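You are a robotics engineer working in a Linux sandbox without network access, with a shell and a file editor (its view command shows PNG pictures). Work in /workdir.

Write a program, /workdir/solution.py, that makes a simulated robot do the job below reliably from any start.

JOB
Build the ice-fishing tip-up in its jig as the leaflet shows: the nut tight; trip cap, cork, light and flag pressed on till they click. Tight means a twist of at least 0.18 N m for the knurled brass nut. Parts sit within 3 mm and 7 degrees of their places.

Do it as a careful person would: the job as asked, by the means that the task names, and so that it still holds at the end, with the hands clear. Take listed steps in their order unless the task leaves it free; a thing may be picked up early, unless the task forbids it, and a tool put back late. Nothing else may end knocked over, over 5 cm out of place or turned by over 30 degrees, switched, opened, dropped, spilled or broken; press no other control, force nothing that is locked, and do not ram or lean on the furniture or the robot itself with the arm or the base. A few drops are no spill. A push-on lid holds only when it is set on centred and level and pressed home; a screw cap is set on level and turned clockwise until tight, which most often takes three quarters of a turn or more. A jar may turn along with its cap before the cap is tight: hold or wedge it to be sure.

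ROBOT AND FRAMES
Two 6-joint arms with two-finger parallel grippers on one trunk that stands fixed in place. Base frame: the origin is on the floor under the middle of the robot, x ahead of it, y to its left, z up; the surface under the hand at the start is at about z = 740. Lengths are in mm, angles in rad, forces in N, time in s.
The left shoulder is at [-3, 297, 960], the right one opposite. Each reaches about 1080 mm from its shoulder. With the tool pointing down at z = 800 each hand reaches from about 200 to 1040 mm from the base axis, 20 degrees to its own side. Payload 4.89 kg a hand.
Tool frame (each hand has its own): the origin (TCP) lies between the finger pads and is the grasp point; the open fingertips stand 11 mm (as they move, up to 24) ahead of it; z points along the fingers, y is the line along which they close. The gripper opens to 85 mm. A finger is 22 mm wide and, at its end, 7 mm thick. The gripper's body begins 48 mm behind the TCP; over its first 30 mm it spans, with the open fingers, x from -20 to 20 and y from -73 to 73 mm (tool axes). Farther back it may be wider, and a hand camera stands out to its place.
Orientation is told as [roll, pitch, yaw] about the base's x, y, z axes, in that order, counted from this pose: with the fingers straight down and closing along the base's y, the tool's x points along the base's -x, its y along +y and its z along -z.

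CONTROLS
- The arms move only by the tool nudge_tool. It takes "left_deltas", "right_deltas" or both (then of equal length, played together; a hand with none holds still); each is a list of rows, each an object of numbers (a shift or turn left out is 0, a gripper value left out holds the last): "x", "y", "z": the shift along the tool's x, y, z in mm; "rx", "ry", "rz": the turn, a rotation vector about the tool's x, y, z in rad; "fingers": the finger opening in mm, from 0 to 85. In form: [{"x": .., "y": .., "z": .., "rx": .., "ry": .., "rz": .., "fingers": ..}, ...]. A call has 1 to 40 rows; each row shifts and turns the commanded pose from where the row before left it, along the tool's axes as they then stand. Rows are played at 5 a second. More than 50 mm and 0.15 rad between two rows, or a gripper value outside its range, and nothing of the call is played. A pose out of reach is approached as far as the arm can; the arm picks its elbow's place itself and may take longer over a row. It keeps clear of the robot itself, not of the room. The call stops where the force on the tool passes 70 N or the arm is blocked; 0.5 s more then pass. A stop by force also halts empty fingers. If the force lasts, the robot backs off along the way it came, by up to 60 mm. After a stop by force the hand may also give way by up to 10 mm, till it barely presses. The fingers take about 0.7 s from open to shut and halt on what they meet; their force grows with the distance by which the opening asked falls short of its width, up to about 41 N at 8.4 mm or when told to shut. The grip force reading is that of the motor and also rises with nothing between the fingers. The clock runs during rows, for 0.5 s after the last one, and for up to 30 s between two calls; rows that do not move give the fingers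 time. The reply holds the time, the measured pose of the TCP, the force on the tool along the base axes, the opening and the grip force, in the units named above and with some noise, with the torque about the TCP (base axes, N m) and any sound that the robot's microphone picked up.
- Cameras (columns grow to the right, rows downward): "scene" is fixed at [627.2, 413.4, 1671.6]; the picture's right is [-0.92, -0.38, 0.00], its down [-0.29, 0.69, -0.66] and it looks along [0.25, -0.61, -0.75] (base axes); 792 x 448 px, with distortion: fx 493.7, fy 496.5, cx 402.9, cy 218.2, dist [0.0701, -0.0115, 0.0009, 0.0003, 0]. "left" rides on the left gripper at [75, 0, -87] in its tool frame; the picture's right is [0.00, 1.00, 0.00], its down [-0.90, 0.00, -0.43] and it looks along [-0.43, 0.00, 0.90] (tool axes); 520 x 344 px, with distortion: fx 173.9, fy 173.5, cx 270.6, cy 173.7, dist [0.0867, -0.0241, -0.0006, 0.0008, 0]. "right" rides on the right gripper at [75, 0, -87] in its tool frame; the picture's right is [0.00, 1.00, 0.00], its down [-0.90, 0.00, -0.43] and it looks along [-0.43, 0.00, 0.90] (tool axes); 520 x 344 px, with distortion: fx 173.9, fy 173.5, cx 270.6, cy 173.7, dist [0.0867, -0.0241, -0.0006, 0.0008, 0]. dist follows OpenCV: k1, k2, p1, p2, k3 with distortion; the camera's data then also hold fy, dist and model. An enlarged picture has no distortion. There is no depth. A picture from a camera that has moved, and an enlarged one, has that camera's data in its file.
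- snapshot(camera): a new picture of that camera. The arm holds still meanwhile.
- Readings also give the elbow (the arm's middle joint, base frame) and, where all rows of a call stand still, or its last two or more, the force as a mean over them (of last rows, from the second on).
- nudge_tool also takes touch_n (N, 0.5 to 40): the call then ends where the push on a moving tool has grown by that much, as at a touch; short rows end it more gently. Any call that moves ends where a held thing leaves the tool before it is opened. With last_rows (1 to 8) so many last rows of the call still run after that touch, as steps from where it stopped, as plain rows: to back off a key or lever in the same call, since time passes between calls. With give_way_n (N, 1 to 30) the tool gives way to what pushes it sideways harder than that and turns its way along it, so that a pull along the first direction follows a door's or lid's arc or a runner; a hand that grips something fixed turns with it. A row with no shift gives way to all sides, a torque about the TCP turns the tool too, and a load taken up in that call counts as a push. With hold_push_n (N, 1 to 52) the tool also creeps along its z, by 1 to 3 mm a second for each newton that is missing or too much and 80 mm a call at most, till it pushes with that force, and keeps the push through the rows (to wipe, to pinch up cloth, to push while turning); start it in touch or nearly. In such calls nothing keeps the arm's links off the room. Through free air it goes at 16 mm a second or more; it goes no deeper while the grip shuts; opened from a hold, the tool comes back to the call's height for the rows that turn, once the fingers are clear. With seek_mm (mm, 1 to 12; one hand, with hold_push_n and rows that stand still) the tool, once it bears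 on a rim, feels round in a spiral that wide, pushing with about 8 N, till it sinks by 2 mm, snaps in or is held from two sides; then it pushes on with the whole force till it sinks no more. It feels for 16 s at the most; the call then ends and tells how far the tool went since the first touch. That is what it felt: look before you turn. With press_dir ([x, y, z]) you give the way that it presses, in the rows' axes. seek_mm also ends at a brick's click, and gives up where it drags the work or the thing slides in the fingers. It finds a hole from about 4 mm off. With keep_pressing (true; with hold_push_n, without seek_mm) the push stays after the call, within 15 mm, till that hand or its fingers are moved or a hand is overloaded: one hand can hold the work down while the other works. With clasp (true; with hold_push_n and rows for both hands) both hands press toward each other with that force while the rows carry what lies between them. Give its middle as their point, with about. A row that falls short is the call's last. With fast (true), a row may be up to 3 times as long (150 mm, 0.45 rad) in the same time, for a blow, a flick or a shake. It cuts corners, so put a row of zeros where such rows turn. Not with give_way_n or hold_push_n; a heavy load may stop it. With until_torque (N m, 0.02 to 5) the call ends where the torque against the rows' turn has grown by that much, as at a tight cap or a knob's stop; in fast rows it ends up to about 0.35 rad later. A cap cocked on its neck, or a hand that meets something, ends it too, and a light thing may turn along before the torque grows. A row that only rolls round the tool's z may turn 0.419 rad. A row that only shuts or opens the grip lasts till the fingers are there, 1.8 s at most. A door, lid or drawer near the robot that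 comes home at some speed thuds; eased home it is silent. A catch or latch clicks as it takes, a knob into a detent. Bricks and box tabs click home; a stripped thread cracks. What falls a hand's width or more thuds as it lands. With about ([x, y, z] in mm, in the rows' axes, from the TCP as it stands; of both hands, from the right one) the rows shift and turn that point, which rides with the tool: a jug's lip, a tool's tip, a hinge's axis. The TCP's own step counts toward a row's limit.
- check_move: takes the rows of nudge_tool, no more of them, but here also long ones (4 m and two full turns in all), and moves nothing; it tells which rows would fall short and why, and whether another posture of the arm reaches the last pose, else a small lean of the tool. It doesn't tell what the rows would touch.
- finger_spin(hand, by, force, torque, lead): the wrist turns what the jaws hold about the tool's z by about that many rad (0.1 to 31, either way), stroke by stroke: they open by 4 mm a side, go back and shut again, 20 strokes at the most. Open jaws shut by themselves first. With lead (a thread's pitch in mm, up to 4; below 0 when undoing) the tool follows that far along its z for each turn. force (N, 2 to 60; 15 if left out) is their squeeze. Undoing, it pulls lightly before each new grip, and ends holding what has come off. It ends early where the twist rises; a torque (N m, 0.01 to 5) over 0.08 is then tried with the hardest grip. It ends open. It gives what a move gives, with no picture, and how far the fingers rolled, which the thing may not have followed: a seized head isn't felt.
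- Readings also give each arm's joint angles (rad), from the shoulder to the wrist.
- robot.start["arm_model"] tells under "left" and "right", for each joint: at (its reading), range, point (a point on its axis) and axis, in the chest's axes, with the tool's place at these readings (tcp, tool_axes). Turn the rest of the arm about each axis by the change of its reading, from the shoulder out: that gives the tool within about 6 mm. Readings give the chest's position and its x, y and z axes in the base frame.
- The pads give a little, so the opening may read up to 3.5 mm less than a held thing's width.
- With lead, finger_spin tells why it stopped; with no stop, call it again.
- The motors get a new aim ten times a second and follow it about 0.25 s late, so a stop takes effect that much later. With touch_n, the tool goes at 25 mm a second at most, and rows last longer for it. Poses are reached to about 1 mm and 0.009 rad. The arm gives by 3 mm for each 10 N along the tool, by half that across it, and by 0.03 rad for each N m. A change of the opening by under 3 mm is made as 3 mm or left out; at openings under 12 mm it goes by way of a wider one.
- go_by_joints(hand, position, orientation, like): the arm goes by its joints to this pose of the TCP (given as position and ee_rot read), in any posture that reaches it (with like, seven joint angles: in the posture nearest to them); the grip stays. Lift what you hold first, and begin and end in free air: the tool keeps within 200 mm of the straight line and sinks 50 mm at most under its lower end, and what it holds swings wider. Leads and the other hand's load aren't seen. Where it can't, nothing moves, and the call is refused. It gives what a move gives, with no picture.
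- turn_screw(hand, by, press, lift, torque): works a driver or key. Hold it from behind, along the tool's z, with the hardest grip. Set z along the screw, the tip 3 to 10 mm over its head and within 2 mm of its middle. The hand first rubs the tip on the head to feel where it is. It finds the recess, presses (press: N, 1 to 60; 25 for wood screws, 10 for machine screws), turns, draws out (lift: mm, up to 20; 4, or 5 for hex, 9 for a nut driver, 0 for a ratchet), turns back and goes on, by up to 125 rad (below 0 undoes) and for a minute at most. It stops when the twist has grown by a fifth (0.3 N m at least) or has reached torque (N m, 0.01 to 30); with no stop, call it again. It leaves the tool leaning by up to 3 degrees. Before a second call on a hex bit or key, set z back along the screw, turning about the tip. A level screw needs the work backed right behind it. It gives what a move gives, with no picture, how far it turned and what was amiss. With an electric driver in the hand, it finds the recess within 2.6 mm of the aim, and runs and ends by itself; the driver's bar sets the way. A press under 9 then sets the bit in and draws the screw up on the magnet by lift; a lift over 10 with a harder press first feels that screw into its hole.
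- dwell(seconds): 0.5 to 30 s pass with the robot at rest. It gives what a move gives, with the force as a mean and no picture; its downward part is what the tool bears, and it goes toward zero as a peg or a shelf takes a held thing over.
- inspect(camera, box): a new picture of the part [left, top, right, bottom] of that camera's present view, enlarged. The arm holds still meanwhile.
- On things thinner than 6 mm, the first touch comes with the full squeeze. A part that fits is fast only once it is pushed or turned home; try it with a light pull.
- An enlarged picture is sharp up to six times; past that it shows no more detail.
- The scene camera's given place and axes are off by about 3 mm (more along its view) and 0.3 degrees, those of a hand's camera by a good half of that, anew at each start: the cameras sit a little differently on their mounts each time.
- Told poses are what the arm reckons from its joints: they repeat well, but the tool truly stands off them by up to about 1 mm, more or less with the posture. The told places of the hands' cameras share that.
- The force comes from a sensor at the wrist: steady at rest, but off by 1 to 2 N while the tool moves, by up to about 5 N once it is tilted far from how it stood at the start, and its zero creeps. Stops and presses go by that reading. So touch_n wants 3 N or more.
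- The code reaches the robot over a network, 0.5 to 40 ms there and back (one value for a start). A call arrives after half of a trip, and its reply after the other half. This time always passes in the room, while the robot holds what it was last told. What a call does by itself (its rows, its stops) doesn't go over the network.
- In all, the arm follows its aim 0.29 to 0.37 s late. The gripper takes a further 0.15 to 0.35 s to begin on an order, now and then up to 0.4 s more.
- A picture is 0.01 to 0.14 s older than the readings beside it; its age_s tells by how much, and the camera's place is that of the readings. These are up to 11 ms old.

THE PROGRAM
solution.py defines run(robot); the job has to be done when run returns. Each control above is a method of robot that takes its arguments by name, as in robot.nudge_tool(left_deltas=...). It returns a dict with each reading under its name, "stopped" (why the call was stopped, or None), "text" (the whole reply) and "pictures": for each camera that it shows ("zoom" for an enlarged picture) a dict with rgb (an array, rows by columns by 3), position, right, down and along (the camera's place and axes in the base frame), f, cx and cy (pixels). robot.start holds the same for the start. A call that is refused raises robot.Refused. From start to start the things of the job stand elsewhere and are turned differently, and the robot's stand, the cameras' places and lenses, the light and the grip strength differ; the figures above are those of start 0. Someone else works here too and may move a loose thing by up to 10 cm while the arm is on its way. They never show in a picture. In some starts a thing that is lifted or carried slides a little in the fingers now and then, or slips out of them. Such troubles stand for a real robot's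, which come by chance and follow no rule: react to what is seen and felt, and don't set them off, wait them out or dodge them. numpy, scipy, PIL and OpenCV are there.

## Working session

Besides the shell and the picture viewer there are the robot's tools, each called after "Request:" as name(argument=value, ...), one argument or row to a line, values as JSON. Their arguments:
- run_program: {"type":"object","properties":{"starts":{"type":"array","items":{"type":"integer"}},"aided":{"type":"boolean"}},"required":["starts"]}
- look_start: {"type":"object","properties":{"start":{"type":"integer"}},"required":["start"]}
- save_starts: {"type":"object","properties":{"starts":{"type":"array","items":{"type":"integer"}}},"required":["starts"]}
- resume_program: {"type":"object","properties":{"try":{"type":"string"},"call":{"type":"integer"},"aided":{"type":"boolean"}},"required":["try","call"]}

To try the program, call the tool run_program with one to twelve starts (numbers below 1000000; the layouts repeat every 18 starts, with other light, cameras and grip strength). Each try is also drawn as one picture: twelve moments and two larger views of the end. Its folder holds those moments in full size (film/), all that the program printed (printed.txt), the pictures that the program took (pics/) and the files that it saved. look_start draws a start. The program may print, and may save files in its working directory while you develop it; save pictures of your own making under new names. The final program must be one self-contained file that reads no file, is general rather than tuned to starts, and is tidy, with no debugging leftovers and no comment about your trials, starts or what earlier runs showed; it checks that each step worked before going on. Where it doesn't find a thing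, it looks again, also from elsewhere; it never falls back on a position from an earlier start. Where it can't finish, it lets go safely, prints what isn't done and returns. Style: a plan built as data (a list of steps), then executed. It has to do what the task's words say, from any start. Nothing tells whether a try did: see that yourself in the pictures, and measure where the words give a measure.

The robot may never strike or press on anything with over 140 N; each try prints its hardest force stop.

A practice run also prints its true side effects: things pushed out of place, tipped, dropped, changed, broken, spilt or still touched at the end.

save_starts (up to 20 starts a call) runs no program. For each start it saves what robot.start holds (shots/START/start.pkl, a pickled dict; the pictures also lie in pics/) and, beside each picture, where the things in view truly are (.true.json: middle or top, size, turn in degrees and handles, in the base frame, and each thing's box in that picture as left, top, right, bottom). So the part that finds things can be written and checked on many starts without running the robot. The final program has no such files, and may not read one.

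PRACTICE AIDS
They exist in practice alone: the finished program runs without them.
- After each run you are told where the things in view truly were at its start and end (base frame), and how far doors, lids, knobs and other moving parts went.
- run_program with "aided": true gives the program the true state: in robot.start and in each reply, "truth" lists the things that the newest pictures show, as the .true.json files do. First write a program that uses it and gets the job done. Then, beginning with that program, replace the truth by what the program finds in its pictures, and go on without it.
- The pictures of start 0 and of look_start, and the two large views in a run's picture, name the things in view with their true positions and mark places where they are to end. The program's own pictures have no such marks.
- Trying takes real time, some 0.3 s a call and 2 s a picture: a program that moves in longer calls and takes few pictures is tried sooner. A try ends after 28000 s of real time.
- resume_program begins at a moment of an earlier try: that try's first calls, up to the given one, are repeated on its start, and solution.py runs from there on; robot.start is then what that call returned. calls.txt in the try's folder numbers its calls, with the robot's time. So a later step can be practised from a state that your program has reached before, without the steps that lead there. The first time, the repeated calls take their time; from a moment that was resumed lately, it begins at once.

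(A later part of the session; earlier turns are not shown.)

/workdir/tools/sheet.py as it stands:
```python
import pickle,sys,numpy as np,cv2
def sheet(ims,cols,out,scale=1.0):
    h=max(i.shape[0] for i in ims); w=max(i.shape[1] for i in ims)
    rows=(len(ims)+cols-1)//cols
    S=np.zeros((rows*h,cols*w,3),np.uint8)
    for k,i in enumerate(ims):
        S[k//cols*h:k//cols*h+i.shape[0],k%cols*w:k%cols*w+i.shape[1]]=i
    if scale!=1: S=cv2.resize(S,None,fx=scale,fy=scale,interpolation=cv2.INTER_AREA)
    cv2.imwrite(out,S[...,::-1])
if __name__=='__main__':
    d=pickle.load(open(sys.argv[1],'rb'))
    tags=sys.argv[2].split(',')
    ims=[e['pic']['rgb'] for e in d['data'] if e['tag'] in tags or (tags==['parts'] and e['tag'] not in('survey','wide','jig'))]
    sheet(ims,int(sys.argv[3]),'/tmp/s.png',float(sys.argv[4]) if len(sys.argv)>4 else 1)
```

```bash
cd /workdir && cat src/60_grasp.py src/70_scout.py
```

```text
# ---------------------------------------------------------------------------
# Grasps: one hold has to suit both the place where a part lies and the place where it goes.
# ---------------------------------------------------------------------------

HOVER = 60.0
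ENTRY_GAP = 12.0
BITES = (16.0, 11.0, 7.5, 5.5, 4.0)
SLIDES = {slide: 0.09 * slide for slide in (0.0, 4.0, 7.0, 12.0, 20.0, 30.0, 42.0)}
DROPS = {0.0: 0.0, 2.0: 2.5, 4.0: 4.0}
LETTING_GO = 10.0
STEEPEST = 72.0
SLACK, EASY, HARD = 0.4, 7.0, 16.0


@dataclass(frozen=True)
class Transfer:
    """A way to move a part. It is let go slide mm above its goal; come and leave point away from the two ends."""
    cost: float
    grip: Grip
    held: np.ndarray
    opening: float = None
    come: np.ndarray = None
    goal: np.ndarray = None
    slide: float = None
    leave: np.ndarray = None

    def tool_at(self, pose, back=0.0):
        """The tool's pose for taking the part from a pose, or that far before it."""
        tool = self.grip.squared(pose) @ inverse(self.held)
        return shift(*self.come * back) @ tool if back else tool


def strain(kinematics, tool):
    """Cost of a tool pose for its slant and for the arm's stretch; infinite out of reach."""
    joints = kinematics.joints(tool, spare=6)
    slant = angle_between(tool[:3, 2], -Z)
    if joints is None or slant > STEEPEST:
        return math.inf
    return (slant / 50) ** 3 + 2 * max(0, 0.7 - joints[2]) + 0.1 * abs(joints[5]) + 4 * max(0, abs(joints[5]) - 2.8)


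def cramp(room):
    """Cost of having little room."""
    return math.inf if room < 0.8 else 0.08 * max(0, 7 - room) ** 2


def holds(part, pose, grips, upright_tool):
    """The grips, tool poses and own costs with which a part can be taken."""
    for grip in grips:
        frame = grip.squared(pose) @ grip.frame
        askew = abs(90 - angle_between(frame[:3, 1], Z))
        if askew > 32:
            continue
        lever = max(0, np.linalg.norm((frame[:3, 3] - carry(pose, part.shape.middle))[:2]) - 30)
        awkward = askew / 12 + lever / 60 + 0.6 * (grip.width < 7 or grip.width > 30) + 1.5 * (grip.width > 60)
        awkward += 0 if grip.skew is None else 0.6 + 2 * np.linalg.norm(turn_of(grip.skew))
        plumb = math.degrees(math.atan2(-frame[2, 0], -frame[2, 2]))
        level = frame[2, 3] - TABLE - 1.0 - (grip.width / 2 + 16) * math.sin(math.radians(askew))
        bites = {min(bite, level / math.cos(math.radians(askew))) for bite in BITES}
        for tilt, bite, corner in itertools.product([0] if upright_tool else np.arange(-60, 61, 7.5), bites, (7, 0)):
            sine, cosine = math.sin(math.radians(tilt)), math.cos(math.radians(tilt))
            aside = corner * sine
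            inset = (bite - (PAD_WIDTH / 2 - abs(aside)) * abs(sine)) / cosine
            if inset > 2.2 and (corner or abs(tilt) > 35):
                tool = frame @ turn(Y, plumb + tilt) @ shift(aside, 0, inset - fingertip(grip.width))
                for roll in (0, 180):
                    yield grip, tool @ turn(Z, roll), awkward + 8 / min(bite, 12) + 3 / min(inset, 6) - 1.15


class Planner:
    """Best-first search for a transfer; the costly checks of room are made last."""

    def __init__(self, bench, part, goal, step=None):
        self.bench, self.part = bench.but({part: None}), part
        self.goals, self.step, self.known = part.likes(goal, 30 if step else 15), step, {}
        self.entry = step.entry if step else 20.0

    def way_out(self, tool, opening, pose, loaded):
        """Cost and direction of the best straight way between a tool pose at the part and free air."""
        fingers = fingers_shape(round(opening))
        ways = [(math.inf, None)]
        for extra, direction in ((0, Z), (0.3, -tool[:3, 2])):
            room = 8.0
            for distance in (HOVER, 10, 22, 38):
                there = shift(*direction * distance)
                room = min(room, self.bench.room(there @ tool, opening, room))
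                if room > 0:
                    room = min(room, 2 * gap((fingers, there @ tool), (self.part.shape, pose), room))
                if room > 0 and loaded and distance > 30:
                    room = self.bench.room_for(self.part.shape, there @ pose, room)
                if room <= 0:
                    break
            ways.append((extra + cramp(room), direction))
            if ways[-1][0] < 0.3:
                break
        return min(ways, key=lambda way: way[0])

    def taking(self, transfer, pose):
        """The transfer with its way in, and the cost of that added."""
        tool, width = transfer.tool_at(pose), transfer.grip.width
        best = replace(transfer, cost=math.inf)
        if transfer.grip.skew is not None and self.bench.room_for(self.part.shape, transfer.grip.squared(pose), 1) < -1:
            return best
        for extra, spare in zip((0, 0.8), (16, 9) if transfer.grip.skew is None else (30, 18)):
            room = 2 * gap((fingers_shape(round(width + spare)), tool), (self.part.shape, pose), 3.5)
            for opening in (width + spare, width):
                room = self.bench.room(tool, opening, room) if room > 0 else room
            cost = cramp(room)
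            if transfer.cost + extra + cost < best.cost:
                way, come = self.way_out(tool, width + spare, pose, loaded=True)
                if (cost := transfer.cost + extra + max(cost, way)) < best.cost:
                    best = replace(transfer, cost=cost, opening=width + spare, come=come)
        return best

    def putting(self, transfer):
        """The transfer with its best goal, and the cost of that added. Holds that differ by a symmetry share it."""
        held = transfer.held
        key = transfer.grip.width, (np.round(held[:3, 0 if self.part.period else 2:] * 20) + 0.0).tobytes()
            self.known[key] = self.best_release(transfer)
        cost, tool, slide, leave = self.known[key]
        return replace(transfer, cost=transfer.cost + cost, goal=tool @ held, slide=slide, leave=leave)

    def best_release(self, transfer):
        best = math.inf, UPRIGHT, None, None
        held, width = (self.part.shape, transfer.held), transfer.grip.width
        if gap((fingers_shape(round(width + 5)), UPRIGHT), held, 1) < 1 or gap((GRIPPER_BODY, UPRIGHT), held, 6) < 6:
            return best
        kinematics, tools = self.bench.kinematics, [goal @ inverse(transfer.held) for goal in self.goals]
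        strains = [strain(kinematics, shift(z=self.entry + ENTRY_GAP) @ tool) for tool in tools]
        for i in np.argsort(strains):
            if strains[i] >= best[0] - SLACK:
                break
            for cost, slide, leave in self.releases(tools[i], transfer, best[0] - strains[i]):
                if strains[i] + cost < best[0]:
                    best = strains[i] + cost, tools[i], slide, leave
        return best

    def releases(self, tool, transfer, limit):
        """Cost, slide and way out for letting go at or above a tool pose."""
        width = transfer.grip.width
        slides = DROPS if self.step is None else SLIDES if self.step.finish == "lay" else {0.0: 0.0}
        for slide, extra in slides.items():
            if extra >= limit or slide > max(0, self.entry - 15):
                return
            room = self.bench.room(shift(z=slide) @ tool, width + LETTING_GO, 7)
            for height in np.linspace(slide, self.entry + ENTRY_GAP, 4):
                if extra + cramp(room) < limit:
                    room = self.bench.room(shift(z=height) @ tool, width, room)
            if extra + cramp(room) < limit:
                way, leave = self.way_out(shift(z=slide) @ tool, width + LETTING_GO, tool @ transfer.held, loaded=False)
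                cost = extra + max(way, cramp(room))
                limit = min(limit, cost)
                yield cost, slide, leave

    def search(self, pose, limit=HARD):
        """About the cheapest transfer from a pose, or None."""
        upright_tool = bool(self.step) and self.step.finish == "screw"
        ups = np.array([goal[2, :3] for goal in self.goals])
        grips, heap = [grip for grip in self.part.grips if grip.builds or not self.step], []
        for grip, tool, cost in holds(self.part, pose, grips, upright_tool):
            held = inverse(tool) @ grip.squared(pose)
            slant = math.degrees(math.acos(min(1, (-ups @ held[2, :3]).max())))
            if slant < (5 if upright_tool else STEEPEST):
                cost += strain(self.bench.kinematics, tool)
                cost += 1.5 * sum(np.allclose(tool[:3, :3], failed[:3, :3], atol=0.3)
                                  and np.allclose(tool, failed, atol=12) for failed in self.bench.failures)
                heap.append((cost + (slant / 50) ** 3, len(heap), Transfer(cost, grip, held)))
        heapq.heapify(heap)
        while heap and heap[0][0] < limit:
            _, number, transfer = heapq.heappop(heap)
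            if transfer.come is not None:
                return transfer
            if transfer.goal is None:
                transfer = self.putting(transfer)
                heapq.heappush(heap, (transfer.cost - SLACK / 2, number, transfer))
            else:
                transfer = self.taking(transfer, pose)
                heapq.heappush(heap, (transfer.cost - SLACK, number, transfer))
        return None


def free_spots(benches, part, rest):
    """Poses for putting a part down within easy reach, with much room on all of the benches; best first."""
    bench, cell = benches[0], 4.0
    corner = bench.mat.min(axis=0) - 100

    def cells(points):
        return np.moveaxis(np.clip((points[..., :2] - corner) / cell, 0, 499).astype(int), -1, 0)

    free = np.zeros((500, 500), np.uint8)
    cv2.fillConvexPoly(free, cells(bench.mat)[::-1].T.astype(np.int32), 1)
    for shape, pose in (cover for b in benches for cover in b.but({part: None}).covers):
        for solid in shape.solids:
            cv2.fillConvexPoly(free, cells(outline_of(carry(pose @ solid.pose, solid.hull())))[::-1].T.astype(np.int32), 0)
    room = cv2.distanceTransform(free, cv2.DIST_L2, 5) * cell
    spots = grid_in(bench.mat, 15, TABLE)
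    far = np.linalg.norm((spots - bench.kinematics.base)[:, :2], axis=1)
    remote = 0.2 * np.maximum(0, np.abs(far - 680) - 70) + 0.02 * np.linalg.norm(spots - bench.poses[part][:3, 3], axis=1)
    ranked = []
    for yaw in spaced(0, rest.period, 30):
        pose = turn(Z, yaw) @ part.laid(rest)
        least = room[tuple(cells(spots[:, None] + carry(pose, part.shape.cloud[::9])))].min(axis=1)
        merit = np.where(least > 14, np.minimum(least, 55) - remote, -np.inf)
        for _ in range(2 if rest.period else 6):
            if merit[best := merit.argmax()] > -np.inf:
                ranked.append((merit[best], shift(*spots[best]) @ pose))
                merit[np.linalg.norm(spots - spots[best], axis=1) < 90] = -np.inf
    return [pose for _, pose in sorted(ranked, key=lambda entry: -entry[0])]


def foreseen(bench, step):
    """The bench with the steps before this one done."""
    for earlier in PLAN[:PLAN.index(step)]:
        bench = bench.but({earlier.part: earlier.goal(bench)})
    return bench


def building(bench, step):
    return Planner(bench, step.part, step.goal(bench), step)


def staging(bench, step, later):
    """A transfer that puts a part down where it is easy to build in on the later bench, or at least rights it a bit."""
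    part, pose = step.part, bench.poses[step.part]
    onward, righting = building(later, step), []

    def wrongness(pose):
        """Degrees from upright, and a share of those by which its top points away from the arm."""
        lean = angle_between(pose[:3, 2], Z)
        away = angle_between(pose[:3, 2] * (1, 1, 0), (bench.kinematics.base - pose[:3, 3]) * (1, 1, 0))
        return lean + 0.2 * away * (15 < lean < 165)

    def first_transfer(options):
        transfers = (Planner(bench, part, spot).search(pose) for _, spot in sorted(options, key=lambda option: option[0]))
        return next(filter(None, transfers), None)

    for rest in part.rests + part.leanings:
        if rest.lift or angle_between(rest.tipped[2, :3], pose[2, :3]) > 135 and not part.reversible:
            continue
        options = []
        for spot in free_spots([bench, later], part, rest):
            if rest in part.rests and (follow := onward.search(spot, EASY)):
                options.append((round(follow.cost), spot))
            elif wrongness(spot) < wrongness(pose) - 10:
                righting.append((round(wrongness(spot) / 10), spot))
        if transfer := first_transfer(options):
            return transfer
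    return first_transfer(righting)
# ---------------------------------------------------------------------------
# Scouting: move the camera about and keep the bench up to date.
# ---------------------------------------------------------------------------

OPEN = 85.0
CLEAR_BOX, WIDE_BOX = (130, 0, 410, 185), (90, 0, 450, 215)
SURVEY = [(a, 650, 1080, 0) for a in (-20, 3, 26, 49)] + [(a, 830, 1080, 8) for a in (48, 34, 20, 6, -8, -22)]
SURVEY_AFAR = [(a, 780, 1200, 38) for a in (-8, 18, 44)]
SURVEY_AGAIN = [(a, 790, 1050, 25) for a in (-26, -13, 0, 13, 27, 41, 55)] + [(a, 700, 1060, -8) for a in (56, 38, 15, -8, -30)]
SEARCH_ORDER = (HOLDER, ORANGE_STICK, PALE_STICK, SPOOL, FLAG, SHAFT, LIGHT, RED_WASHER, STEEL_WASHER, RACK, CAP, TUBE, NUT, CORK)
FARTHEST = 1090.0
SURE, LIKELY, BORNE_OUT = 0.8, 0.62, 0.5
PARTS = [step.part for step in PLAN]


def quality(views, shape, pose):
    return 0.6 * colour_support(views, shape, pose) + edge_support(views, shape, pose)


def settled(views, thing, pose, within):
    """The pose of a thing that lies about, fitted to the pictures."""
    loose = (2.5, 0.5, 0.5) if thing.grips else (0.3, 0.1, 0.1)
    pose = fit_edges(views, thing.shape, pose, np.array([within, within, *loose, 5]), within)
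    return shift(z=max(0, TABLE - 0.5 - carry(pose, thing.shape.hull)[:, 2].min())) @ pose


def best_match(views, thing, rests, area, count=4):
    """Quality and pose of the best match in an area."""
    matches = [(0.0, None)]
    for rest in rests:
        for pose in colour_matches(views, thing, rest, area, count):
            for guess in [pose] + [pose @ turn(Z, 180)] * (thing is STAND):
                fitted = settled(views, thing, guess, 1.2 * thing.shape.step)
                matches.append((quality(views, thing.shape, fitted), fitted))
    return max(matches, key=lambda match: match[0])


class Scout:
    load = None

    def __init__(self, robot):
        self.arm = Arm(robot, HAND)
        kinematics = Kinematics(robot.start["arm_model"][HAND], np.array(robot.start["chest position"]))
        self.bench = Bench(kinematics, floor=TABLE + 280)

    def note(self, thing, pose):
        self.bench = self.bench.but({thing: pose})

    def go(self, goal):
        """Travel to a pose, if there is a way."""
        arm = self.arm
        poses = self.bench.route(arm.aim, arm.read("joint angles")[-1], goal, arm.opening, self.load)
        if poses and arm.play(poses):
            raise Trouble("the arm was stopped on its way")
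        return bool(poses)

    def travel(self, goal):
        if not self.go(goal):
            raise Trouble("there is no free way for the arm")

    def set_fingers(self, opening):
        """Change the opening, after backing away to where there is room for that."""
        arm = self.arm
        if abs(arm.opening - opening) < 3:
            return
        for distance, direction in itertools.product((0, 30, 60, 100, 150), (Z, -arm.aim[:3, 2])):
            pose = shift(*direction * distance) @ arm.aim
            if all(self.bench.room(pose, width, 6) >= 6 for width in np.linspace(arm.opening, opening, 4)):
                if distance == 0 or self.go(pose):
                    return arm.fingers(opening)
        raise Trouble("there is no room to move the fingers")

    def without(self, views, thing):
        """The views, with all other things marked as covers."""
        for view in views:
            view.covers = self.bench.but({thing: None}).covers
        return views

    def sweep(self, stations, box=CLEAR_BOX):
        return [self.arm.zoom(box) for station in stations if self.go(self.bench.station(*station))]

    def survey(self):
        """Find the furniture, tune the camera's mount on the jig, and find the parts."""
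        views, afar = self.sweep(SURVEY), self.sweep(SURVEY_AFAR, WIDE_BOX)
        mat = mat_outline(views + afar, self.bench.kinematics.base, 1300)
        if mat is None:
            raise Trouble("the work mat isn't found")
        self.bench = replace(self.bench, mat=mat)
        while len(self.bench.stands) < 3:
            score, pose = best_match(self.without(views + afar, None), STAND, STAND.rests, self.bench.area(250, 1400), 8)
            if score < LIKELY:
                break
            self.bench = replace(self.bench, stands=self.bench.stands + (pose,))
        if not self.spot(JIG, views) and not self.spot(JIG, views + self.sweep(SURVEY_AGAIN), LIKELY):
            raise Trouble("the jig isn't found")
        self.bench = replace(self.bench, floor=TABLE + 170)
        views += self.calibrate()
        for view in views + afar:
            view.camera = view.tool @ self.arm.mount
        self.bench = replace(self.bench, stands=tuple(settled(self.without(views + afar, None), STAND, pose, 6)
                                                      for pose in self.bench.stands))
        missing = [thing for thing in SEARCH_ORDER if not self.spot(thing, views)]
        if missing:
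            views += self.sweep(SURVEY_AGAIN)
            for thing in missing:
                self.spot(thing, views, LIKELY)
        self.bench = replace(self.bench, floor=TABLE)

    def spot(self, thing, views, enough=SURE):
        """Search the pictures for a thing; the likelier rests are tried first."""
        area = self.bench.area(5, FARTHEST)
        best = 0.0, None
        for rests in (thing.rests[:2 if thing is FLAG else 1], thing.rests[1:]):
            if best[0] < SURE + 0.1:
                best = max(best, best_match(self.without(views, thing), thing, rests, area), key=lambda match: match[0])
        if best[0] >= enough:
            self.note(thing, best[1])
        return best[0] >= enough

    def calibrate(self):
        """Look at the jig with the wrist turned several ways, and fit both the jig and the mount."""
        jig, views = self.bench.poses[JIG], []
        outward = jig[:3, 3] - self.bench.kinematics.base
        if jig[:3, 0] @ outward < 0:
            jig = jig @ turn(Z, 180)
        for roll, tilt, distance in ((0, 25, 230), (100, 8, 200), (0, 0, 135), (-100, 8, 200), (-150, 8, 240)):
            if self.go(facing(carry(jig, Z * 60), heading(outward), tilt, roll, distance)):
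                views += [self.arm.look(carry(jig, JIG.shape.hull), 10), self.arm.look(carry(jig, [Z * 20]), 40)]
        if len(views) < 6:
            raise Trouble("the jig is out of reach")
        jig, self.arm.mount = fit_mount(self.without(views, JIG), JIG.shape, jig, self.arm.mount)
        self.note(JIG, jig)
        return views[::2]

    def viewpoints(self, thing, points):
        """Tool poses from which some points are well seen, each from another side than those before."""
        bench, middle = self.bench, (points.min(axis=0) + points.max(axis=0)) / 2
        covers = [(shape, inverse(pose)) for shape, pose in bench.but({thing: None}).covers]
        azimuth, near = heading(middle - bench.kinematics.base), 80 + 0.5 * np.linalg.norm(points - middle, axis=1).max()
        points, options = points[::1 + len(points) // 40], []
        for (side, tilt), roll, more in itertools.product(
                [(0, 0), (0, 20), (0, 42), (-65, 30), (65, 30), (-35, 45), (35, 45), (180, 20)], (0, -80, 80, 155), (0, 70, 150)):
            tool = facing(middle, azimuth + side, tilt, roll - side, near + more, 25)
            if (cost := strain(bench.kinematics, tool)) < math.inf:
                eye = carry(tool, self.arm.mount[:3, 3])
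                hidden = np.logical_or.reduce([shape.hides(carry(back, points), carry(back, eye)) for shape, back in covers])
                options.append([0.6 * cost + more / 70 + 6 * hidden.mean(), unit(eye - middle), tool])
        while options:
            here = self.arm.aim
            options.sort(key=lambda option: -option[0] - 0.15 * np.linalg.norm(turn_of(inverse(here) @ option[2])))
            _, direction, tool = options.pop()
            if all(bench.room(tool, opening, 15) >= 15 for opening in (OPEN, 30)):
                yield tool
                for option in options:
                    option[0] += 0.12 * max(0, 35 - angle_between(direction, option[1]))

    def close_looks(self, thing, points, count=2, border=14.0):
        self.set_fingers(OPEN)
        reached = (tool for tool in itertools.islice(self.viewpoints(thing, points), 8) if self.go(tool))
        return self.without([self.arm.look(points, border) for _ in itertools.islice(reached, count)], thing)

    def refined(self, views, thing, pose, within):
        """A loose thing's fitted pose. The shaft's foot is hidden in the holder, but stands square with it."""
        pose = settled(views, thing, pose, within)
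        if thing is SHAFT and pose[2, 2] > 0.9:
            holder = self.bench.poses.get(HOLDER, self.bench.poses[JIG])
            pose = pose @ turn(Z, (heading(holder[:3, 0]) - heading(pose[:3, 0]) + 45) % 90 - 45)
        return pose

    def confirm(self, thing, guesses):
        """Close pictures of a thing, if they bear out one of some poses at the same place; it is then noted there."""
        self.note(thing, guesses[0])
        views = self.close_looks(thing, carry(guesses[0], thing.shape.cloud))
        fits = []
        for guess in guesses:
            pose = self.refined(views, thing, guess, 5)
            level = [axis for axis in pose[:3, :3].T if abs(axis[2]) < 0.8]
            fits.append((edge_support(views, thing.shape, pose), edge_support(views, thing.shape, pose, level), pose))
        overall, least, pose = max(fits, key=lambda fit: fit[0] + fit[1])
        found = overall >= BORNE_OUT and least >= (0.45 if len(guesses) == 1 else 0.3)
        self.note(thing, pose if found else None)
        return views if found else None

    def search(self, thing, views):
        """Search the pictures for a thing in any rest, and look closely at the likely places."""
        area = self.bench.area(5, FARTHEST)
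        matches = [best_match(self.without(views, thing), thing, [rest], area) for rest in thing.rests]
        poses = [pose for score, pose in sorted(matches, key=lambda match: -match[0]) if score > LIKELY - 0.1]
        while poses:
            middle = carry(poses[0], thing.shape.middle)
            near = [np.linalg.norm(carry(pose, thing.shape.middle) - middle) < 30 for pose in poses]
            guesses = list(itertools.compress(poses, near))
            if close := self.confirm(thing, guesses + [about(middle, turn(Z, 180)) @ pose for pose in guesses]):
                return close
            poses = [pose for pose, is_near in zip(poses, near) if not is_near]
        return None

    def locate(self, thing):
        """Close pictures of a loose thing. If it isn't where it was, search round there and then everywhere."""
        views = []
        if (last := self.bench.poses.get(thing)) is not None:
            if close := self.confirm(thing, [last]):
                return close
            around = carry(last, thing.shape.middle) * (1, 1, 0) + Round.circle(130 + thing.shape.radius / 2, TABLE, 40)[0]
            views = self.close_looks(thing, around, 3, 0)
            if close := self.search(thing, views):
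                return close
        for stations in (SURVEY, SURVEY_AGAIN):
            views += self.sweep(stations)
            if close := self.search(thing, views):
                return close
        raise Trouble(f"the {thing.name} isn't found")

    def look_again(self, things):
        """Search the bench for those of the things that no longer lie where they did."""
        views = self.sweep(SURVEY)
        for thing in things:
            pose = self.bench.poses.get(thing)
            if pose is None or quality(self.without(views, thing), thing.shape, pose) < LIKELY:
                self.spot(thing, views)
```

```bash
cd /workdir && cat src/80_hand.py src/90_build.py; cat exp/debug.py; cat tools/lg.sh tools/lib.py
```

```text
# ---------------------------------------------------------------------------
# Handling: take a part, keep track of it in the fingers, and put it down.
# ---------------------------------------------------------------------------

TOUCH = 5.0
SEEN = 0.35
GRIPPED = np.array([0.4, 0.5, 0.4, 0.4, 0.7, 0.5])
SLIDING = np.array([3, 0.3, 3, 0.3, 3, 0.3])


@dataclass
class Hold:
    """A part in the fingers: where it came from, its pose in the hand, and how pictures misread that pose."""
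    part: Thing
    transfer: Transfer
    origin: np.ndarray
    held: np.ndarray
    misread: np.ndarray = None


def centred(held, grip):
    """The pose in the hand after the fingers have pushed the part to their middle and squared it."""
    frame = held @ grip.frame
    squared = about(frame[:3, 3], swing(frame[:3, 1], Y * np.sign(frame[1, 1])))
    return shift(y=-frame[1, 3]) @ squared @ held


def fallen(part, pose):
    """The pose brought straight down to the table."""
    return shift(z=TABLE - carry(pose, part.shape.hull)[:, 2].min()) @ pose


class Handler(Scout):
    hold = None

    @property
    def load(self):
        return self.hold and (self.hold.part.shape, self.hold.held)

    def is_holding(self):
        return self.arm.opening > self.hold.transfer.grip.width - 5

    def take(self, part, transfer, views, fitted=True):
        """Grasp and lift a loose part that the views show."""
        arm, pose = self.arm, self.bench.poses[part]
        self.set_fingers(transfer.opening)
        self.bench = replace(self.bench, failures=self.bench.failures + (transfer.tool_at(pose),))
        self.travel(transfer.tool_at(pose, HOVER))
        last = self.without([arm.look(carry(pose, part.shape.hull))], part)
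        pose = self.refined(views + last, part, pose, 2.5)
        if edge_support(last, part.shape, settled(last, part, pose, 2.5)) < SEEN:
            raise Trouble(f"the {part.name} has moved")
        self.note(part, pose)
        self.grasp(part, transfer, fitted)
        lifted = shift(z=3) @ arm.aim
        arm.play([lifted] + straight(lifted, transfer.tool_at(pose, HOVER), 10))
        self.check_grip()

    def grasp(self, part, transfer, fitted):
        """From the hovering pose, close the fingers on a part; fitted asks for its exact pose in the hand."""
        arm, pose = self.arm, self.bench.poses[part]
        tool, above = transfer.tool_at(pose), transfer.tool_at(pose, HOVER)
        if not arm.play([above] + straight(above, tool, 6), touch_n=TOUCH + 2):
            arm.settle(tool)
        if np.linalg.norm((arm.pose - tool)[:3, 3]) < 3:
            arm.fingers(0)
            self.hold = Hold(part, transfer, pose, centred(inverse(arm.pose) @ pose, transfer.grip))
            if self.is_holding() and arm.opening < transfer.grip.width + 2 and (not fitted or self.learn_hold()):
                return self.note(part, None)
            self.hold = None
            arm.fingers(transfer.opening)
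        arm.line(above, 12)
        raise Trouble(f"the {part.name} wasn't grasped")

    def hand_view(self):
        near = carry(self.hold.held, self.hold.part.shape.cloud)
        near = near[np.linalg.norm(near, axis=1) < 130]
        return self.without([self.arm.look(carry(self.arm.pose, near))], self.hold.part)

    def learn_hold(self):
        """Refine the pose in the hand, and note how a free fit reads it; tells whether the part is seen there."""
        hold, views = self.hold, self.hand_view()
        shape, tool = hold.part.shape, views[0].tool
        pose = fit_edges(views, shape, tool @ hold.held, GRIPPED, 2.5, tool[:3, :3])
        read = fit_edges(views, shape, pose, SLIDING, 4, tool[:3, :3])
        hold.held, hold.misread = inverse(tool) @ pose, inverse(pose) @ read
        return edge_support(views, shape, read) > SEEN and np.linalg.norm(carry(read - pose, shape.middle)) < 3

    def follow_slide(self):
        """Look whether the part has slid in the fingers, and take account of it."""
        hold, views = self.hold, self.hand_view()
        shape, tool = hold.part.shape, views[0].tool
        fits = []
        for x, z in ((0, 0), (-5, 0), (5, 0), (0, 5), (-5, 5), (5, 5)):
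            pose = fit_edges(views, shape, tool @ shift(x, 0, z) @ hold.held @ hold.misread, SLIDING, 4, tool[:3, :3])
            support = edge_support(views, shape, pose) + edge_support(views, shape, pose, [tool[:3, 0], tool[:3, 2]])
            fits.append((support / 2 + 0.15 * (x == z == 0), pose))
        support, pose = max(fits, key=lambda fit: fit[0])
        if support < SEEN:
            raise Trouble(f"the {hold.part.name} has turned in the fingers")
        hold.held = inverse(tool) @ pose @ inverse(hold.misread)

    def check_grip(self):
        if not self.is_holding():
            raise Trouble(f"the {self.hold.part.name} has slipped out")

    def bring(self, goal, height):
        """Carry the part to a height over a pose."""
        self.travel(shift(z=height) @ goal @ inverse(self.hold.held))
        self.check_grip()

    def height(self, goal):
        """How far the held part is above a pose."""
        return (self.arm.pose @ self.hold.held)[2, 3] - goal[2, 3]

    def lower(self, goal, to, force=TOUCH, step=1.0):
        """Go down till the part is at that height over a pose, or touches."""
        self.arm.line(shift(z=to - self.height(goal)) @ self.arm.aim, step, touch_n=force)
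        self.check_grip()

    def let_go(self, pose, leave):
        arm, hold = self.arm, self.hold
        arm.fingers(hold.transfer.grip.width + LETTING_GO)
        self.hold = None
        self.note(hold.part, pose)
        arm.line(shift(*leave * HOVER) @ arm.aim, 12, touch_n=2 * TOUCH)

    def set_down(self, goal, leave, anyhow=False):
        """Put the part down by touch."""
        self.bring(goal, 20 + ENTRY_GAP)
        self.lower(goal, 10, step=4)
        if self.height(goal) < 13:
            self.lower(goal, -6, 3.5)
        if self.height(goal) > 9 and not anyhow:
            self.arm.line(shift(z=20) @ self.arm.aim)
            raise Trouble(f"something lies where the {self.hold.part.name} was to be put")
        self.let_go(goal, leave)

    def free_hand(self):
        """After trouble: put back what is still held, or note about where it fell."""
        arm, hold = self.arm, self.hold
        if hold is None:
            return
        arm.call("dwell", seconds=1.5)
        try:
            self.check_grip()
            self.set_down(hold.transfer.grip.squared(hold.origin), hold.transfer.come, anyhow=True)
        except Trouble:
            pose = fallen(hold.part, arm.pose @ hold.held)
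            if self.is_holding():
                arm.line(pose @ inverse(hold.held), 4, touch_n=TOUCH)
            self.let_go(pose, Z)
# ---------------------------------------------------------------------------
# Building: bring each part to its seat, finish it and check it.
# ---------------------------------------------------------------------------

ATTEMPTS = 8
NUT_TORQUE, THREAD_PITCH = 0.3, 1.25
PRESSES = (14.0, 22.0, 32.0)


class Builder(Handler):
    offered = None
    fastened = False

    def persist(self, work, step):
        """Repeat some work on a step till it tells that it is done."""
        for attempt in range(ATTEMPTS):
            try:
                if work(step):
                    return
            except Trouble as trouble:
                print(f"Setback: {trouble}.")
                self.free_hand()
                if attempt == 3:
                    self.look_again([later.part for later in PLAN[PLAN.index(step) + 1:]])
        raise Trouble(f"the {step.part.name} can't be put in place")

    def clear(self, step):
        """Before building, move a part that lies on the jig or would be shut in by the growing tip-up."""
        part, later = step.part, foreseen(self.bench, step)
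        if (pose := self.bench.poses.get(part)) is None:
            self.locate(part)
            return False
        to_jig = gap((part.shape, pose), (JIG.shape, self.bench.poses[JIG]), 120)
        if to_jig < 120 and (to_jig < 2 or not (building(later, step).search(pose, EASY) or staging(later, step, later))):
            self.stage(step, self.locate(part))
        return True

    def stage(self, step, views):
        """Move a part to where it is easy to take, if there is a way."""
        if transfer := staging(self.bench, step, foreseen(self.bench, step)):
            self.take(step.part, transfer, views, fitted=False)
            self.set_down(transfer.goal, transfer.leave)
        return bool(transfer)

    def neighbours(self, step):
        """The later steps whose parts lie close to this part or to its seat, nearest first."""
        poses, shape = self.bench.poses, step.part.shape
        gaps = {later: min(gap((later.part.shape, poses[later.part]), (shape, pose), 70)
                           for pose in (poses[step.part], step.goal(self.bench)))
                for later in PLAN[PLAN.index(step) + 1:] if later.part in poses}
        return sorted((later for later in gaps if gaps[later] < 70), key=gaps.get)

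    def fetch(self, step):
        """Take the part with a hold that builds it in; where there is none, first move it or a neighbour."""
        part = step.part
        for moves in range(4):
            views = self.locate(part)
            planner, pose = building(self.bench, step), self.bench.poses[part]
            transfer = planner.search(pose, EASY + 2 * moves)
            if not transfer and moves < 3 and self.stage(step, views):
                continue
            if transfer := transfer or planner.search(pose):
                self.take(part, transfer, views)
                return transfer
            if not any(self.stage(later, self.locate(later.part)) for later in self.neighbours(step)):
                break
        raise Trouble(f"there is no way to take the {part.name}")

    def build(self, step):
        """One round of work on a step: bring the part, or check it and mend what is amiss."""
        finish, mend = {"lay": (self.lay, self.lay_anew), "screw": (self.screw, self.screw_anew),
                        "press": (self.press, self.press_on_top)}[step.finish]
        if (pose := self.offered and self.find_on_seat(step)) is None:
            self.find_hole(step)
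            self.enter(step, self.fetch(step))
            finish(self.offered)
        elif not self.is_home(step, pose):
            mend(step, self.offered, pose[2, 3] - self.offered.goal[2, 3])
        else:
            self.offered = None
        return self.offered is None

    def find_hole(self, step):
        """Tightening and pressing shift the flag stick, so its holes are looked at anew."""
        if step.base is ORANGE_STICK:
            views = self.close_looks(step.base, carry(step.goal(self.bench), [Z * 14]), border=40)
            pose = fit_edges(views, step.base.shape, self.bench.poses[step.base], np.array([1, 1, 0.3, 0.2, 0.2, 1.5]), 4)
            if edge_support(views, step.base.shape, pose) < SEEN:
                raise Trouble(f"the hole for the {step.part.name} isn't seen")
            self.note(step.base, pose)

    def enter(self, step, transfer):
        """Set the part on the shaft or into its hole: by sight, then also by feel."""
        arm, goal = self.arm, transfer.goal
        self.bring(goal, step.entry + ENTRY_GAP)
        self.offered, self.fastened, arm.heard = transfer, False, ""
        remedies = [None, self.feel, self.feel, lambda: self.wiggle(goal, 47 if step.part is SHAFT else 3)]
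        for remedy in remedies:
            self.follow_slide()
            arm.settle(shift(z=step.entry + 4) @ goal @ inverse(self.hold.held), point=self.hold.held[:3, 3])
            self.lower(goal, max(step.entry - 8, transfer.slide))
            if remedy and self.height(goal) > step.entry - 3.5:
                remedy()
            if self.height(goal) <= step.entry - 3.5:
                return
            arm.line(shift(z=ENTRY_GAP) @ arm.aim)
        raise Trouble(f"the {step.part.name} doesn't go in")

    def push(self, poses, force, **options):
        """Go through poses while pushing straight down."""
        arm = self.arm
        arm.play(poses, hold_push_n=force, press_dir=[float(v) for v in -arm.aim[2, :3]], **options)
        self.check_grip()

    def feel(self):
        self.push([self.arm.aim] * 2, 8, seek_mm=4)

    def wiggle(self, goal, degrees):
        """Turn the part to and fro under a light push, till its sides meet their guides."""
        start, centre = self.arm.aim, goal[:3, 3]
        angles = degrees * np.sin(np.linspace(0, 2 * math.pi, 40))
        poses = [about(centre, turn(Z, angle)) @ start for angle in angles]
        free = itertools.takewhile(lambda pose: self.bench.room(pose, self.arm.opening) > 0, poses[1:])
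        self.push(poses[:1] + list(free), TOUCH, until_torque=0.4)

    def lay(self, transfer):
        """Lower the part till it rests, or as far as the fingers have room."""
        goal = transfer.goal
        for degrees in (0, 1.2, 3):
            if degrees and self.height(goal) > transfer.slide + 3:
                self.wiggle(goal, degrees)
            if self.height(goal) > transfer.slide + 3:
                self.lower(goal, transfer.slide or -3, TOUCH + 3, 3)
        self.let_go(goal, transfer.leave)

    def hover_over(self, transfer, height, opening):
        """Go to where the hand left the part, and give the transfer that takes it from there."""
        transfer = replace(transfer, come=transfer.leave, opening=opening)
        self.set_fingers(opening)
        self.travel(transfer.tool_at(shift(z=height) @ transfer.goal, HOVER))
        return transfer

    def lay_anew(self, step, transfer, height):
        transfer = self.hover_over(transfer, height, transfer.grip.width + LETTING_GO)
        self.note(step.part, shift(z=height) @ transfer.goal)
        self.grasp(step.part, transfer, fitted=False)
        self.lay(transfer)

    def screw(self, transfer):
        """Lower the nut onto the thread, let go of it and tighten it."""
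        self.lower(transfer.goal, 0, 4)
        height = self.height(transfer.goal)
        self.arm.fingers(transfer.grip.width + 8)
        self.note(self.hold.part, transfer.goal)
        self.hold = None
        self.tighten(transfer, height)

    def screw_anew(self, step, transfer, height):
        """Go on turning the nut; one that went tight too high up is first turned back."""
        self.hover_over(transfer, height, transfer.grip.width + LETTING_GO)
        self.arm.line(transfer.tool_at(shift(z=height) @ transfer.goal), 6, touch_n=TOUCH)
        if self.fastened:
            self.arm.call("finger_spin", hand=HAND, by=-4, force=40, torque=2 * NUT_TORQUE, lead=-THREAD_PITCH)
        self.tighten(transfer, height)

    def tighten(self, transfer, height):
        """With the hand centred on the shaft, turn the nut till the twist has risen."""
        arm = self.arm
        for _ in range(5):
            arm.settle(transfer.tool_at(shift(z=max(height, 0.5)) @ transfer.goal))
            arm.call("finger_spin", hand=HAND, by=20, force=20, torque=NUT_TORQUE, lead=THREAD_PITCH)
            self.fastened = "rose to the torque" in arm.reading["text"]
            if self.fastened:
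                break
            height -= 18 * THREAD_PITCH / (2 * math.pi)
        arm.line(shift(z=HOVER) @ arm.aim, 12, touch_n=2 * TOUCH)

    def has_clicked(self):
        return "snap" in self.arm.heard or "click" in self.arm.heard

    def press(self, transfer):
        """Press the part down ever harder till it clicks, unless it slides in the fingers."""
        goal = transfer.goal
        for force in PRESSES:
            if not self.has_clicked() and self.height(goal) > -4:
                self.lower(goal, self.height(goal) - 8 - force, force)
        self.fastened = self.has_clicked()
        self.let_go(goal, transfer.leave)

    def press_on_top(self, step, transfer, height):
        """Press on the part's top with the shut fingertips, harder than any of the catches needs."""
        arm, others = self.arm, self.bench.but({step.part: None})
        top = carry(transfer.goal, Z * (step.part.shape.hull[:, 2].max() + height))
        azimuth = heading(top - others.kinematics.base)
        tools = [facing(top, azimuth, tilt, roll, fingertip(0), 0) for tilt in (0, 10, 20, 30) for roll in (0, 90, -90)]
        self.set_fingers(0)
        if not any(others.room(tool, 0) > 3 and self.go(shift(z=15) @ tool) for tool in tools):
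            raise Trouble(f"the top of the {step.part.name} is out of reach")
        above = arm.aim
        arm.line(shift(z=-20) @ above, 2, touch_n=TOUCH)
        self.fastened = bool(arm.line(shift(z=-39) @ arm.aim, 1, touch_n=40)) or self.has_clicked()
        arm.line(shift(z=20) @ above, 12)

    def find_on_seat(self, step):
        """The part's pose on or over its seat, or None. The same pictures serve to place the shaft anew."""
        part, goal, shaft = step.part, step.goal(self.bench), self.bench.poses.get(SHAFT)
        points = carry(goal, part.shape.cloud)
        views = self.close_looks(part, np.vstack([points, carry(goal, [Z * (step.entry + 2)])]))
        give = np.array([1, 1, 3, 1, 1, 0.01 if part is SHAFT else 2])
        fits = []
        for height in np.arange(0, min(step.entry, 40), 5):
            pose = fit_edges(views, part.shape, shift(z=height) @ goal, give, 3.5)
            fits.append((edge_support(views, part.shape, pose, [Z]) + 0.15 * (height == 0), pose))
        support, pose = max(fits, key=lambda fit: fit[0])
        if support < BORNE_OUT:
            if part in self.bench.poses:
                self.note(part, fallen(part, self.bench.poses[part]))
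            return None
        self.note(part, pose)
        if step.base is SHAFT:
            give = np.array([0.3, 0.3, 0.1, 0.3, 0.3, 0.01])
            self.note(SHAFT, fit_edges(self.without(views, SHAFT), SHAFT.shape, shaft, give, 2))
        return pose

    def is_home(self, step, pose):
        error = inverse(step.goal(self.bench)) @ pose
        return (np.hypot(*error[:2, 3]) < 3 and error[2, 3] < 2.5 and np.linalg.norm(turn_of(error)) < math.radians(7)
                and (step.finish == "lay" or self.fastened))

    def withdraw(self):
        """Leave the hand empty, open and well clear of the work."""
        self.free_hand()
        if not any(self.go(self.bench.station(azimuth, 550, 1120)) for azimuth in (0, 25, -25)):
            self.arm.line(shift(z=HOVER) @ self.arm.aim, 12, touch_n=TOUCH)
        self.set_fingers(OPEN)


def park(robot):
    """Take the idle arm out of the way."""
    arm = Arm(robot, OTHER_HAND)
    arm.line(shift(*arm.pose[:2, 3], 1150) @ FINGERS_DOWN)
    arm.line(shift(330, 520, 1150) @ FINGERS_DOWN)


def run(robot):
    builder, todo = Builder(robot), list(PLAN)
    try:
        park(robot)
        builder.survey()
        for step in PLAN[1:]:
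            builder.persist(builder.clear, step)
        for step in PLAN:
            builder.persist(builder.build, step)
            todo.remove(step)
    except (Trouble, robot.Refused) as trouble:
        print(f"Giving up: {trouble}.")
    try:
        builder.withdraw()
    except (Trouble, robot.Refused) as trouble:
        print(f"The hand isn't clear: {trouble}.")
    print(f"Not done: {', '.join(step.part.name for step in todo)}." if todo else "The tip-up is built.")
import pickle, time, re, traceback, os
np.set_printoptions(precision=2,suppress=True,linewidth=200)
LOG=open('log.txt','w'); T0=time.time(); TRUTH={}; NCALL=[0]; NPIC=[0]
NAMES={t.name:t for t in [JIG,HOLDER,RACK]+PARTS}
def log(*a): print(*a,file=LOG,flush=True)
_print=print
class Spy:
    def __init__(s,robot): s._r=robot; s.start=robot.start; s.Refused=robot.Refused
    def __getattr__(s,n):
        f=getattr(s._r,n)
        def g(**k):
            r=f(**k); NCALL[0]+=1
            for t in r.get('truth') or []: TRUTH[t['name']]=t
            if n!='inspect':
                rows=k.get('right_deltas') or []
                opt={a:(np.round(b,2).tolist() if isinstance(b,list) else b) for a,b in k.items() if not a.endswith('deltas') and a!='hand'}
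                extra=[l for l in r['text'].split('\n') if l and not l.startswith(('left_','right_','clock','chest','right joints','left joints'))]
                fi=rows[0].get('fingers') if rows else None
                ex=' '.join(extra).replace("the force on the tool changed by as much as was asked; the commanded pose now lies on the row's line, as far along as the tool got",'TOUCH').replace(' (right hand)','')
                log(f"  {NCALL[0]} {'' if n=='nudge_tool' else n} n{len(rows)}{'' if fi is None else ' f%.0f'%fi} {opt or ''} t={r['clock']:.0f} p={r['right_position']} F={r['right_force']} w={r['right_width']}", ex[:400])
            return r
        return g
def draw(v,S,P,im,col=(255,255,0),r=3):
    p,_=S.edges(carry(inverse(P),v.eye)); p=carry(P,p); p=p[v.sees(p)]
    for u in v.project(p): cv2.circle(im,tuple(int(round(a*4)) for a in u),r,col,-1,cv2.LINE_AA,2)
SHAPES={id(t.shape):t for t in NAMES.values()}
LAST={}
def record(who,t,views,pose,out,axes=np.eye(3),note=''):
    shape=t.shape
    d=(carry(out,shape.middle)-carry(pose,shape.middle))@axes; a=np.degrees(turn_of(out@inverse(pose)))@axes
    tr=TRUTH.get(t.name); NPIC[0]+=1
    log(f"FIT {NPIC[0]} {who} {t.name.split()[-1]} moved {np.round(d,1)} {np.round(a,1)} edge {edge_support(views,shape,out):.2f}/{edge_support(views,shape,out,list(axes.T)):.2f} at {np.round(out[:3,3],1)}", '' if not tr or 'centre' not in tr else f"err {np.round(carry(out,shape.middle)-tr['centre'],1)}",note)
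    if not views: return
    ims=[]
    for v in views[-3:]:
        im=v.rgb.copy(); draw(v,shape,out,im); ims.append(cv2.resize(im,(640,424),interpolation=cv2.INTER_AREA))
    cv2.imwrite(f'fit{NPIC[0]:03d}.jpg',np.hstack(ims)[:,:,::-1])
    pickle.dump(dict(name=t.name,who=who,pose=pose,out=out,axes=axes,views=[dict(jpg=cv2.imencode('.jpg',v.rgb,[1,97])[1],f=v.focal,c=v.centre,tool=v.tool,camera=v.camera,w=[w for w in range(90) if fingers_shape(w) is v.fingers[0]][0],covers=[(SHAPES[id(s)].name if id(s) in SHAPES else 'stand',p) for s,p in v.covers]) for v in views]),open(f'fit{NPIC[0]:03d}.pkl','wb'))
def around(cls,name,before=None,after=None):
    f=getattr(cls,name)
    def g(self,*a,**k):
        memo=before(self,*a) if before else None
        try: r=f(self,*a,**k)
        except Trouble as e:
            if after and name=='follow_slide': after(self,memo,'FAILED',*a)
            raise
        if after: after(self,memo,r,*a)
        return r
    setattr(cls,name,g)
def say(name,show=lambda *a:''): return lambda b,*a: log(f'> {name}',show(b,*a),f'[{time.time()-T0:.0f}s]')
def tdesc(b,part,tr,*a):
    t=tr.tool_at(b.bench.poses[part]); u=tr.goal@inverse(tr.held)
    return f"{part.name} cost {tr.cost:.1f} w{tr.grip.width:.0f}{' skew' if tr.grip.skew is not None else ''} tilt {angle_between(t[:3,2],-Z):.0f}/{angle_between(u[:3,2],-Z):.0f} slide {tr.slide} goal {np.round(tr.goal[:3,3],1)}"
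around(Handler,'take',say('take',tdesc)); around(Scout,'locate',say('locate',lambda b,t:t.name))
for n in ('enter','set_down','feel','wiggle','lay_anew','screw_anew','press_on_top','search','look_again','withdraw'): around(Builder,n,say(n))
around(Scout,'close_looks',None,lambda b,m,r,*a:LAST.update(views=r))
around(Handler,'hand_view',None,lambda b,m,r,*a:LAST.update(views=r))
around(Scout,'refined',None,lambda b,m,r,views,t,pose,w:record('confirm' if w>3 else 'hover',t,views if w>3 else views[-1:],pose,r))
def held_after(who):
    def f(b,m,r):
        T=LAST['views'][0].tool; h=b.hold
        record(who,h.part,LAST['views'],T@m,T@h.held@(h.misread if who=='slide' else np.eye(4)),T[:3,:3],f"misread {np.round(T[:3,:3].T@carry(T@h.held@h.misread-T@h.held,h.part.shape.middle),1)} {r}" if who=='learn' else r or '')
    return f
around(Handler,'learn_hold',lambda b:b.hold.held,held_after('learn'))
around(Handler,'follow_slide',lambda b:b.hold.held@b.hold.misread,held_after('slide'))
def seat_after(b,m,r,st):
    vs=b.without(LAST['views'],st.part); record('seat',st.part,vs,m,m if r is None else r,note='NOT FOUND' if r is None else f'home {b.is_home(st,r)}')
around(Builder,'find_on_seat',lambda b,st:st.goal(b.bench),seat_after)
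around(Builder,'find_hole',lambda b,st:b.bench.poses[st.base],lambda b,m,r,st:st.base is ORANGE_STICK and record('hole',st.base,LAST['views'],m,b.bench.poses[st.base]))
def low_before(b,goal,*a):
    p=b.arm.pose@b.hold.held; return f"from {np.round(p[:3,3]-goal[:3,3],1)} lean {np.round(np.degrees(turn_of(p@inverse(goal))),1)}"
around(Handler,'lower',low_before,lambda b,m,r,goal,*a:log('   lower',np.round(a,1),m,'height %.1f'%b.height(goal)))
def spot_after(b,m,r,thing,views,*a):
    P=b.bench.poses.get(thing); tr=TRUTH.get(thing.name)
    log('spot',thing.name,r,'' if P is None else f"q {quality(views,thing.shape,P):.2f} at {np.round(P[:3,3])} up {np.round(P[2,:3],1)} {'' if not tr else np.round(carry(P,thing.shape.middle)-tr['centre'],1)}",f'[{time.time()-T0:.0f}s]')
around(Scout,'spot',None,spot_after)
def save(b,work,st):
    pickle.dump(dict(call=NCALL[0],poses={t.name:p for t,p in b.bench.poses.items()},stands=b.bench.stands,mat=b.bench.mat,kin=b.bench.kinematics.__dict__,mount=b.arm.mount,aim=b.arm.aim,lens=b.arm.lens),open(f'state_{work.__name__}{PLAN.index(st)}.pkl','wb'))
    if work.__name__=='build': log('STEP',PLAN.index(st),st.part.name,'call',NCALL[0])
around(Builder,'persist',save)
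def print(*a,file=None,**k):
    if file is None: log('PRINT',*a)
    _print(*a,file=file,**k)
_run=run
def run(robot):
    robot=Spy(robot)
    for t in robot.start.get('truth',[]): TRUTH[t['name']]=t
    _run(robot)
#!/bin/bash
grep -vE "^  [0-9]+  n[0-9]+( f[1-9][0-9]*)?  t=[0-9]+ p=\[[^]]*\] F=\[[^]]*\] w=[0-9.]+ *$" /workdir/runs/$1/log.txt | sed -E "s/'touch_n'/T/; s/  +/ /g" | cut -c1-${2:-300}
import sys,pickle,glob,time,os
os.chdir('/workdir'); sys.path.insert(0,'tools')
for _f in sorted(glob.glob('src/*.py')): exec(compile(open(_f).read(),_f,'exec'))
np.set_printoptions(precision=2,suppress=True,linewidth=160)
from sheet import sheet
def load(k):
    return pickle.load(open(glob.glob(f'runs/00[89]_start{36+k}/data.pkl')[0],'rb'))
def mkview(e,mount=None): return View(e['pic'],e['tool'],CAMERA_MOUNT if mount is None else mount,fingers_shape(round(e['w'])))
def draw(v,S,P,im=None,col=(255,255,0),r=3):
    im=v.rgb.copy() if im is None else im
    p,_=S.edges(carry(inverse(P),v.eye)); p=carry(P,p); p=p[v.local(p)[:,2]>10]
    for u in v.project(p):
        if v.inside(u): cv2.circle(im,tuple(int(round(a*4)) for a in u),r,col,-1,cv2.LINE_AA,2)
    return im
ALL={t.name:t for t in [JIG,HOLDER,RACK,SHAFT,SPOOL,RED_WASHER,TUBE,PALE_STICK,ORANGE_STICK,STEEL_WASHER,NUT,CAP,CORK,LIGHT,FLAG]}
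ALL['tip-up leaflet']=ALL['carburetor leaflet']=STAND
REF=pickle.load(open('exp/ref.pkl','rb'))
def loadfit(run,n):
    F=pickle.load(open(f'runs/{run}/fit{n:03d}.pkl','rb')); vs=[]
    for e in F['views']:
        v=View(dict(rgb=cv2.imdecode(e['jpg'],1),f=e['f'],cx=e['c'][0]+.5,cy=e['c'][1]+.5),e['tool'],inverse(e['tool'])@e['camera'],fingers_shape(e['w']))
        v.covers=[((STAND if n=='stand' else ALL[n]).shape,p) for n,p in e['covers']]; vs.append(v)
    F['views']=vs; F['thing']=ALL[F['name']]; return F
def state(run,tag):
    S=pickle.load(open(f'runs/{run}/state_{tag}.pkl','rb')); K=Kinematics.__new__(Kinematics); K.__dict__.update(S['kin'])
    return Bench(K,{ALL[n]:p for n,p in S['poses'].items()},S['stands'],S['mat'])
```

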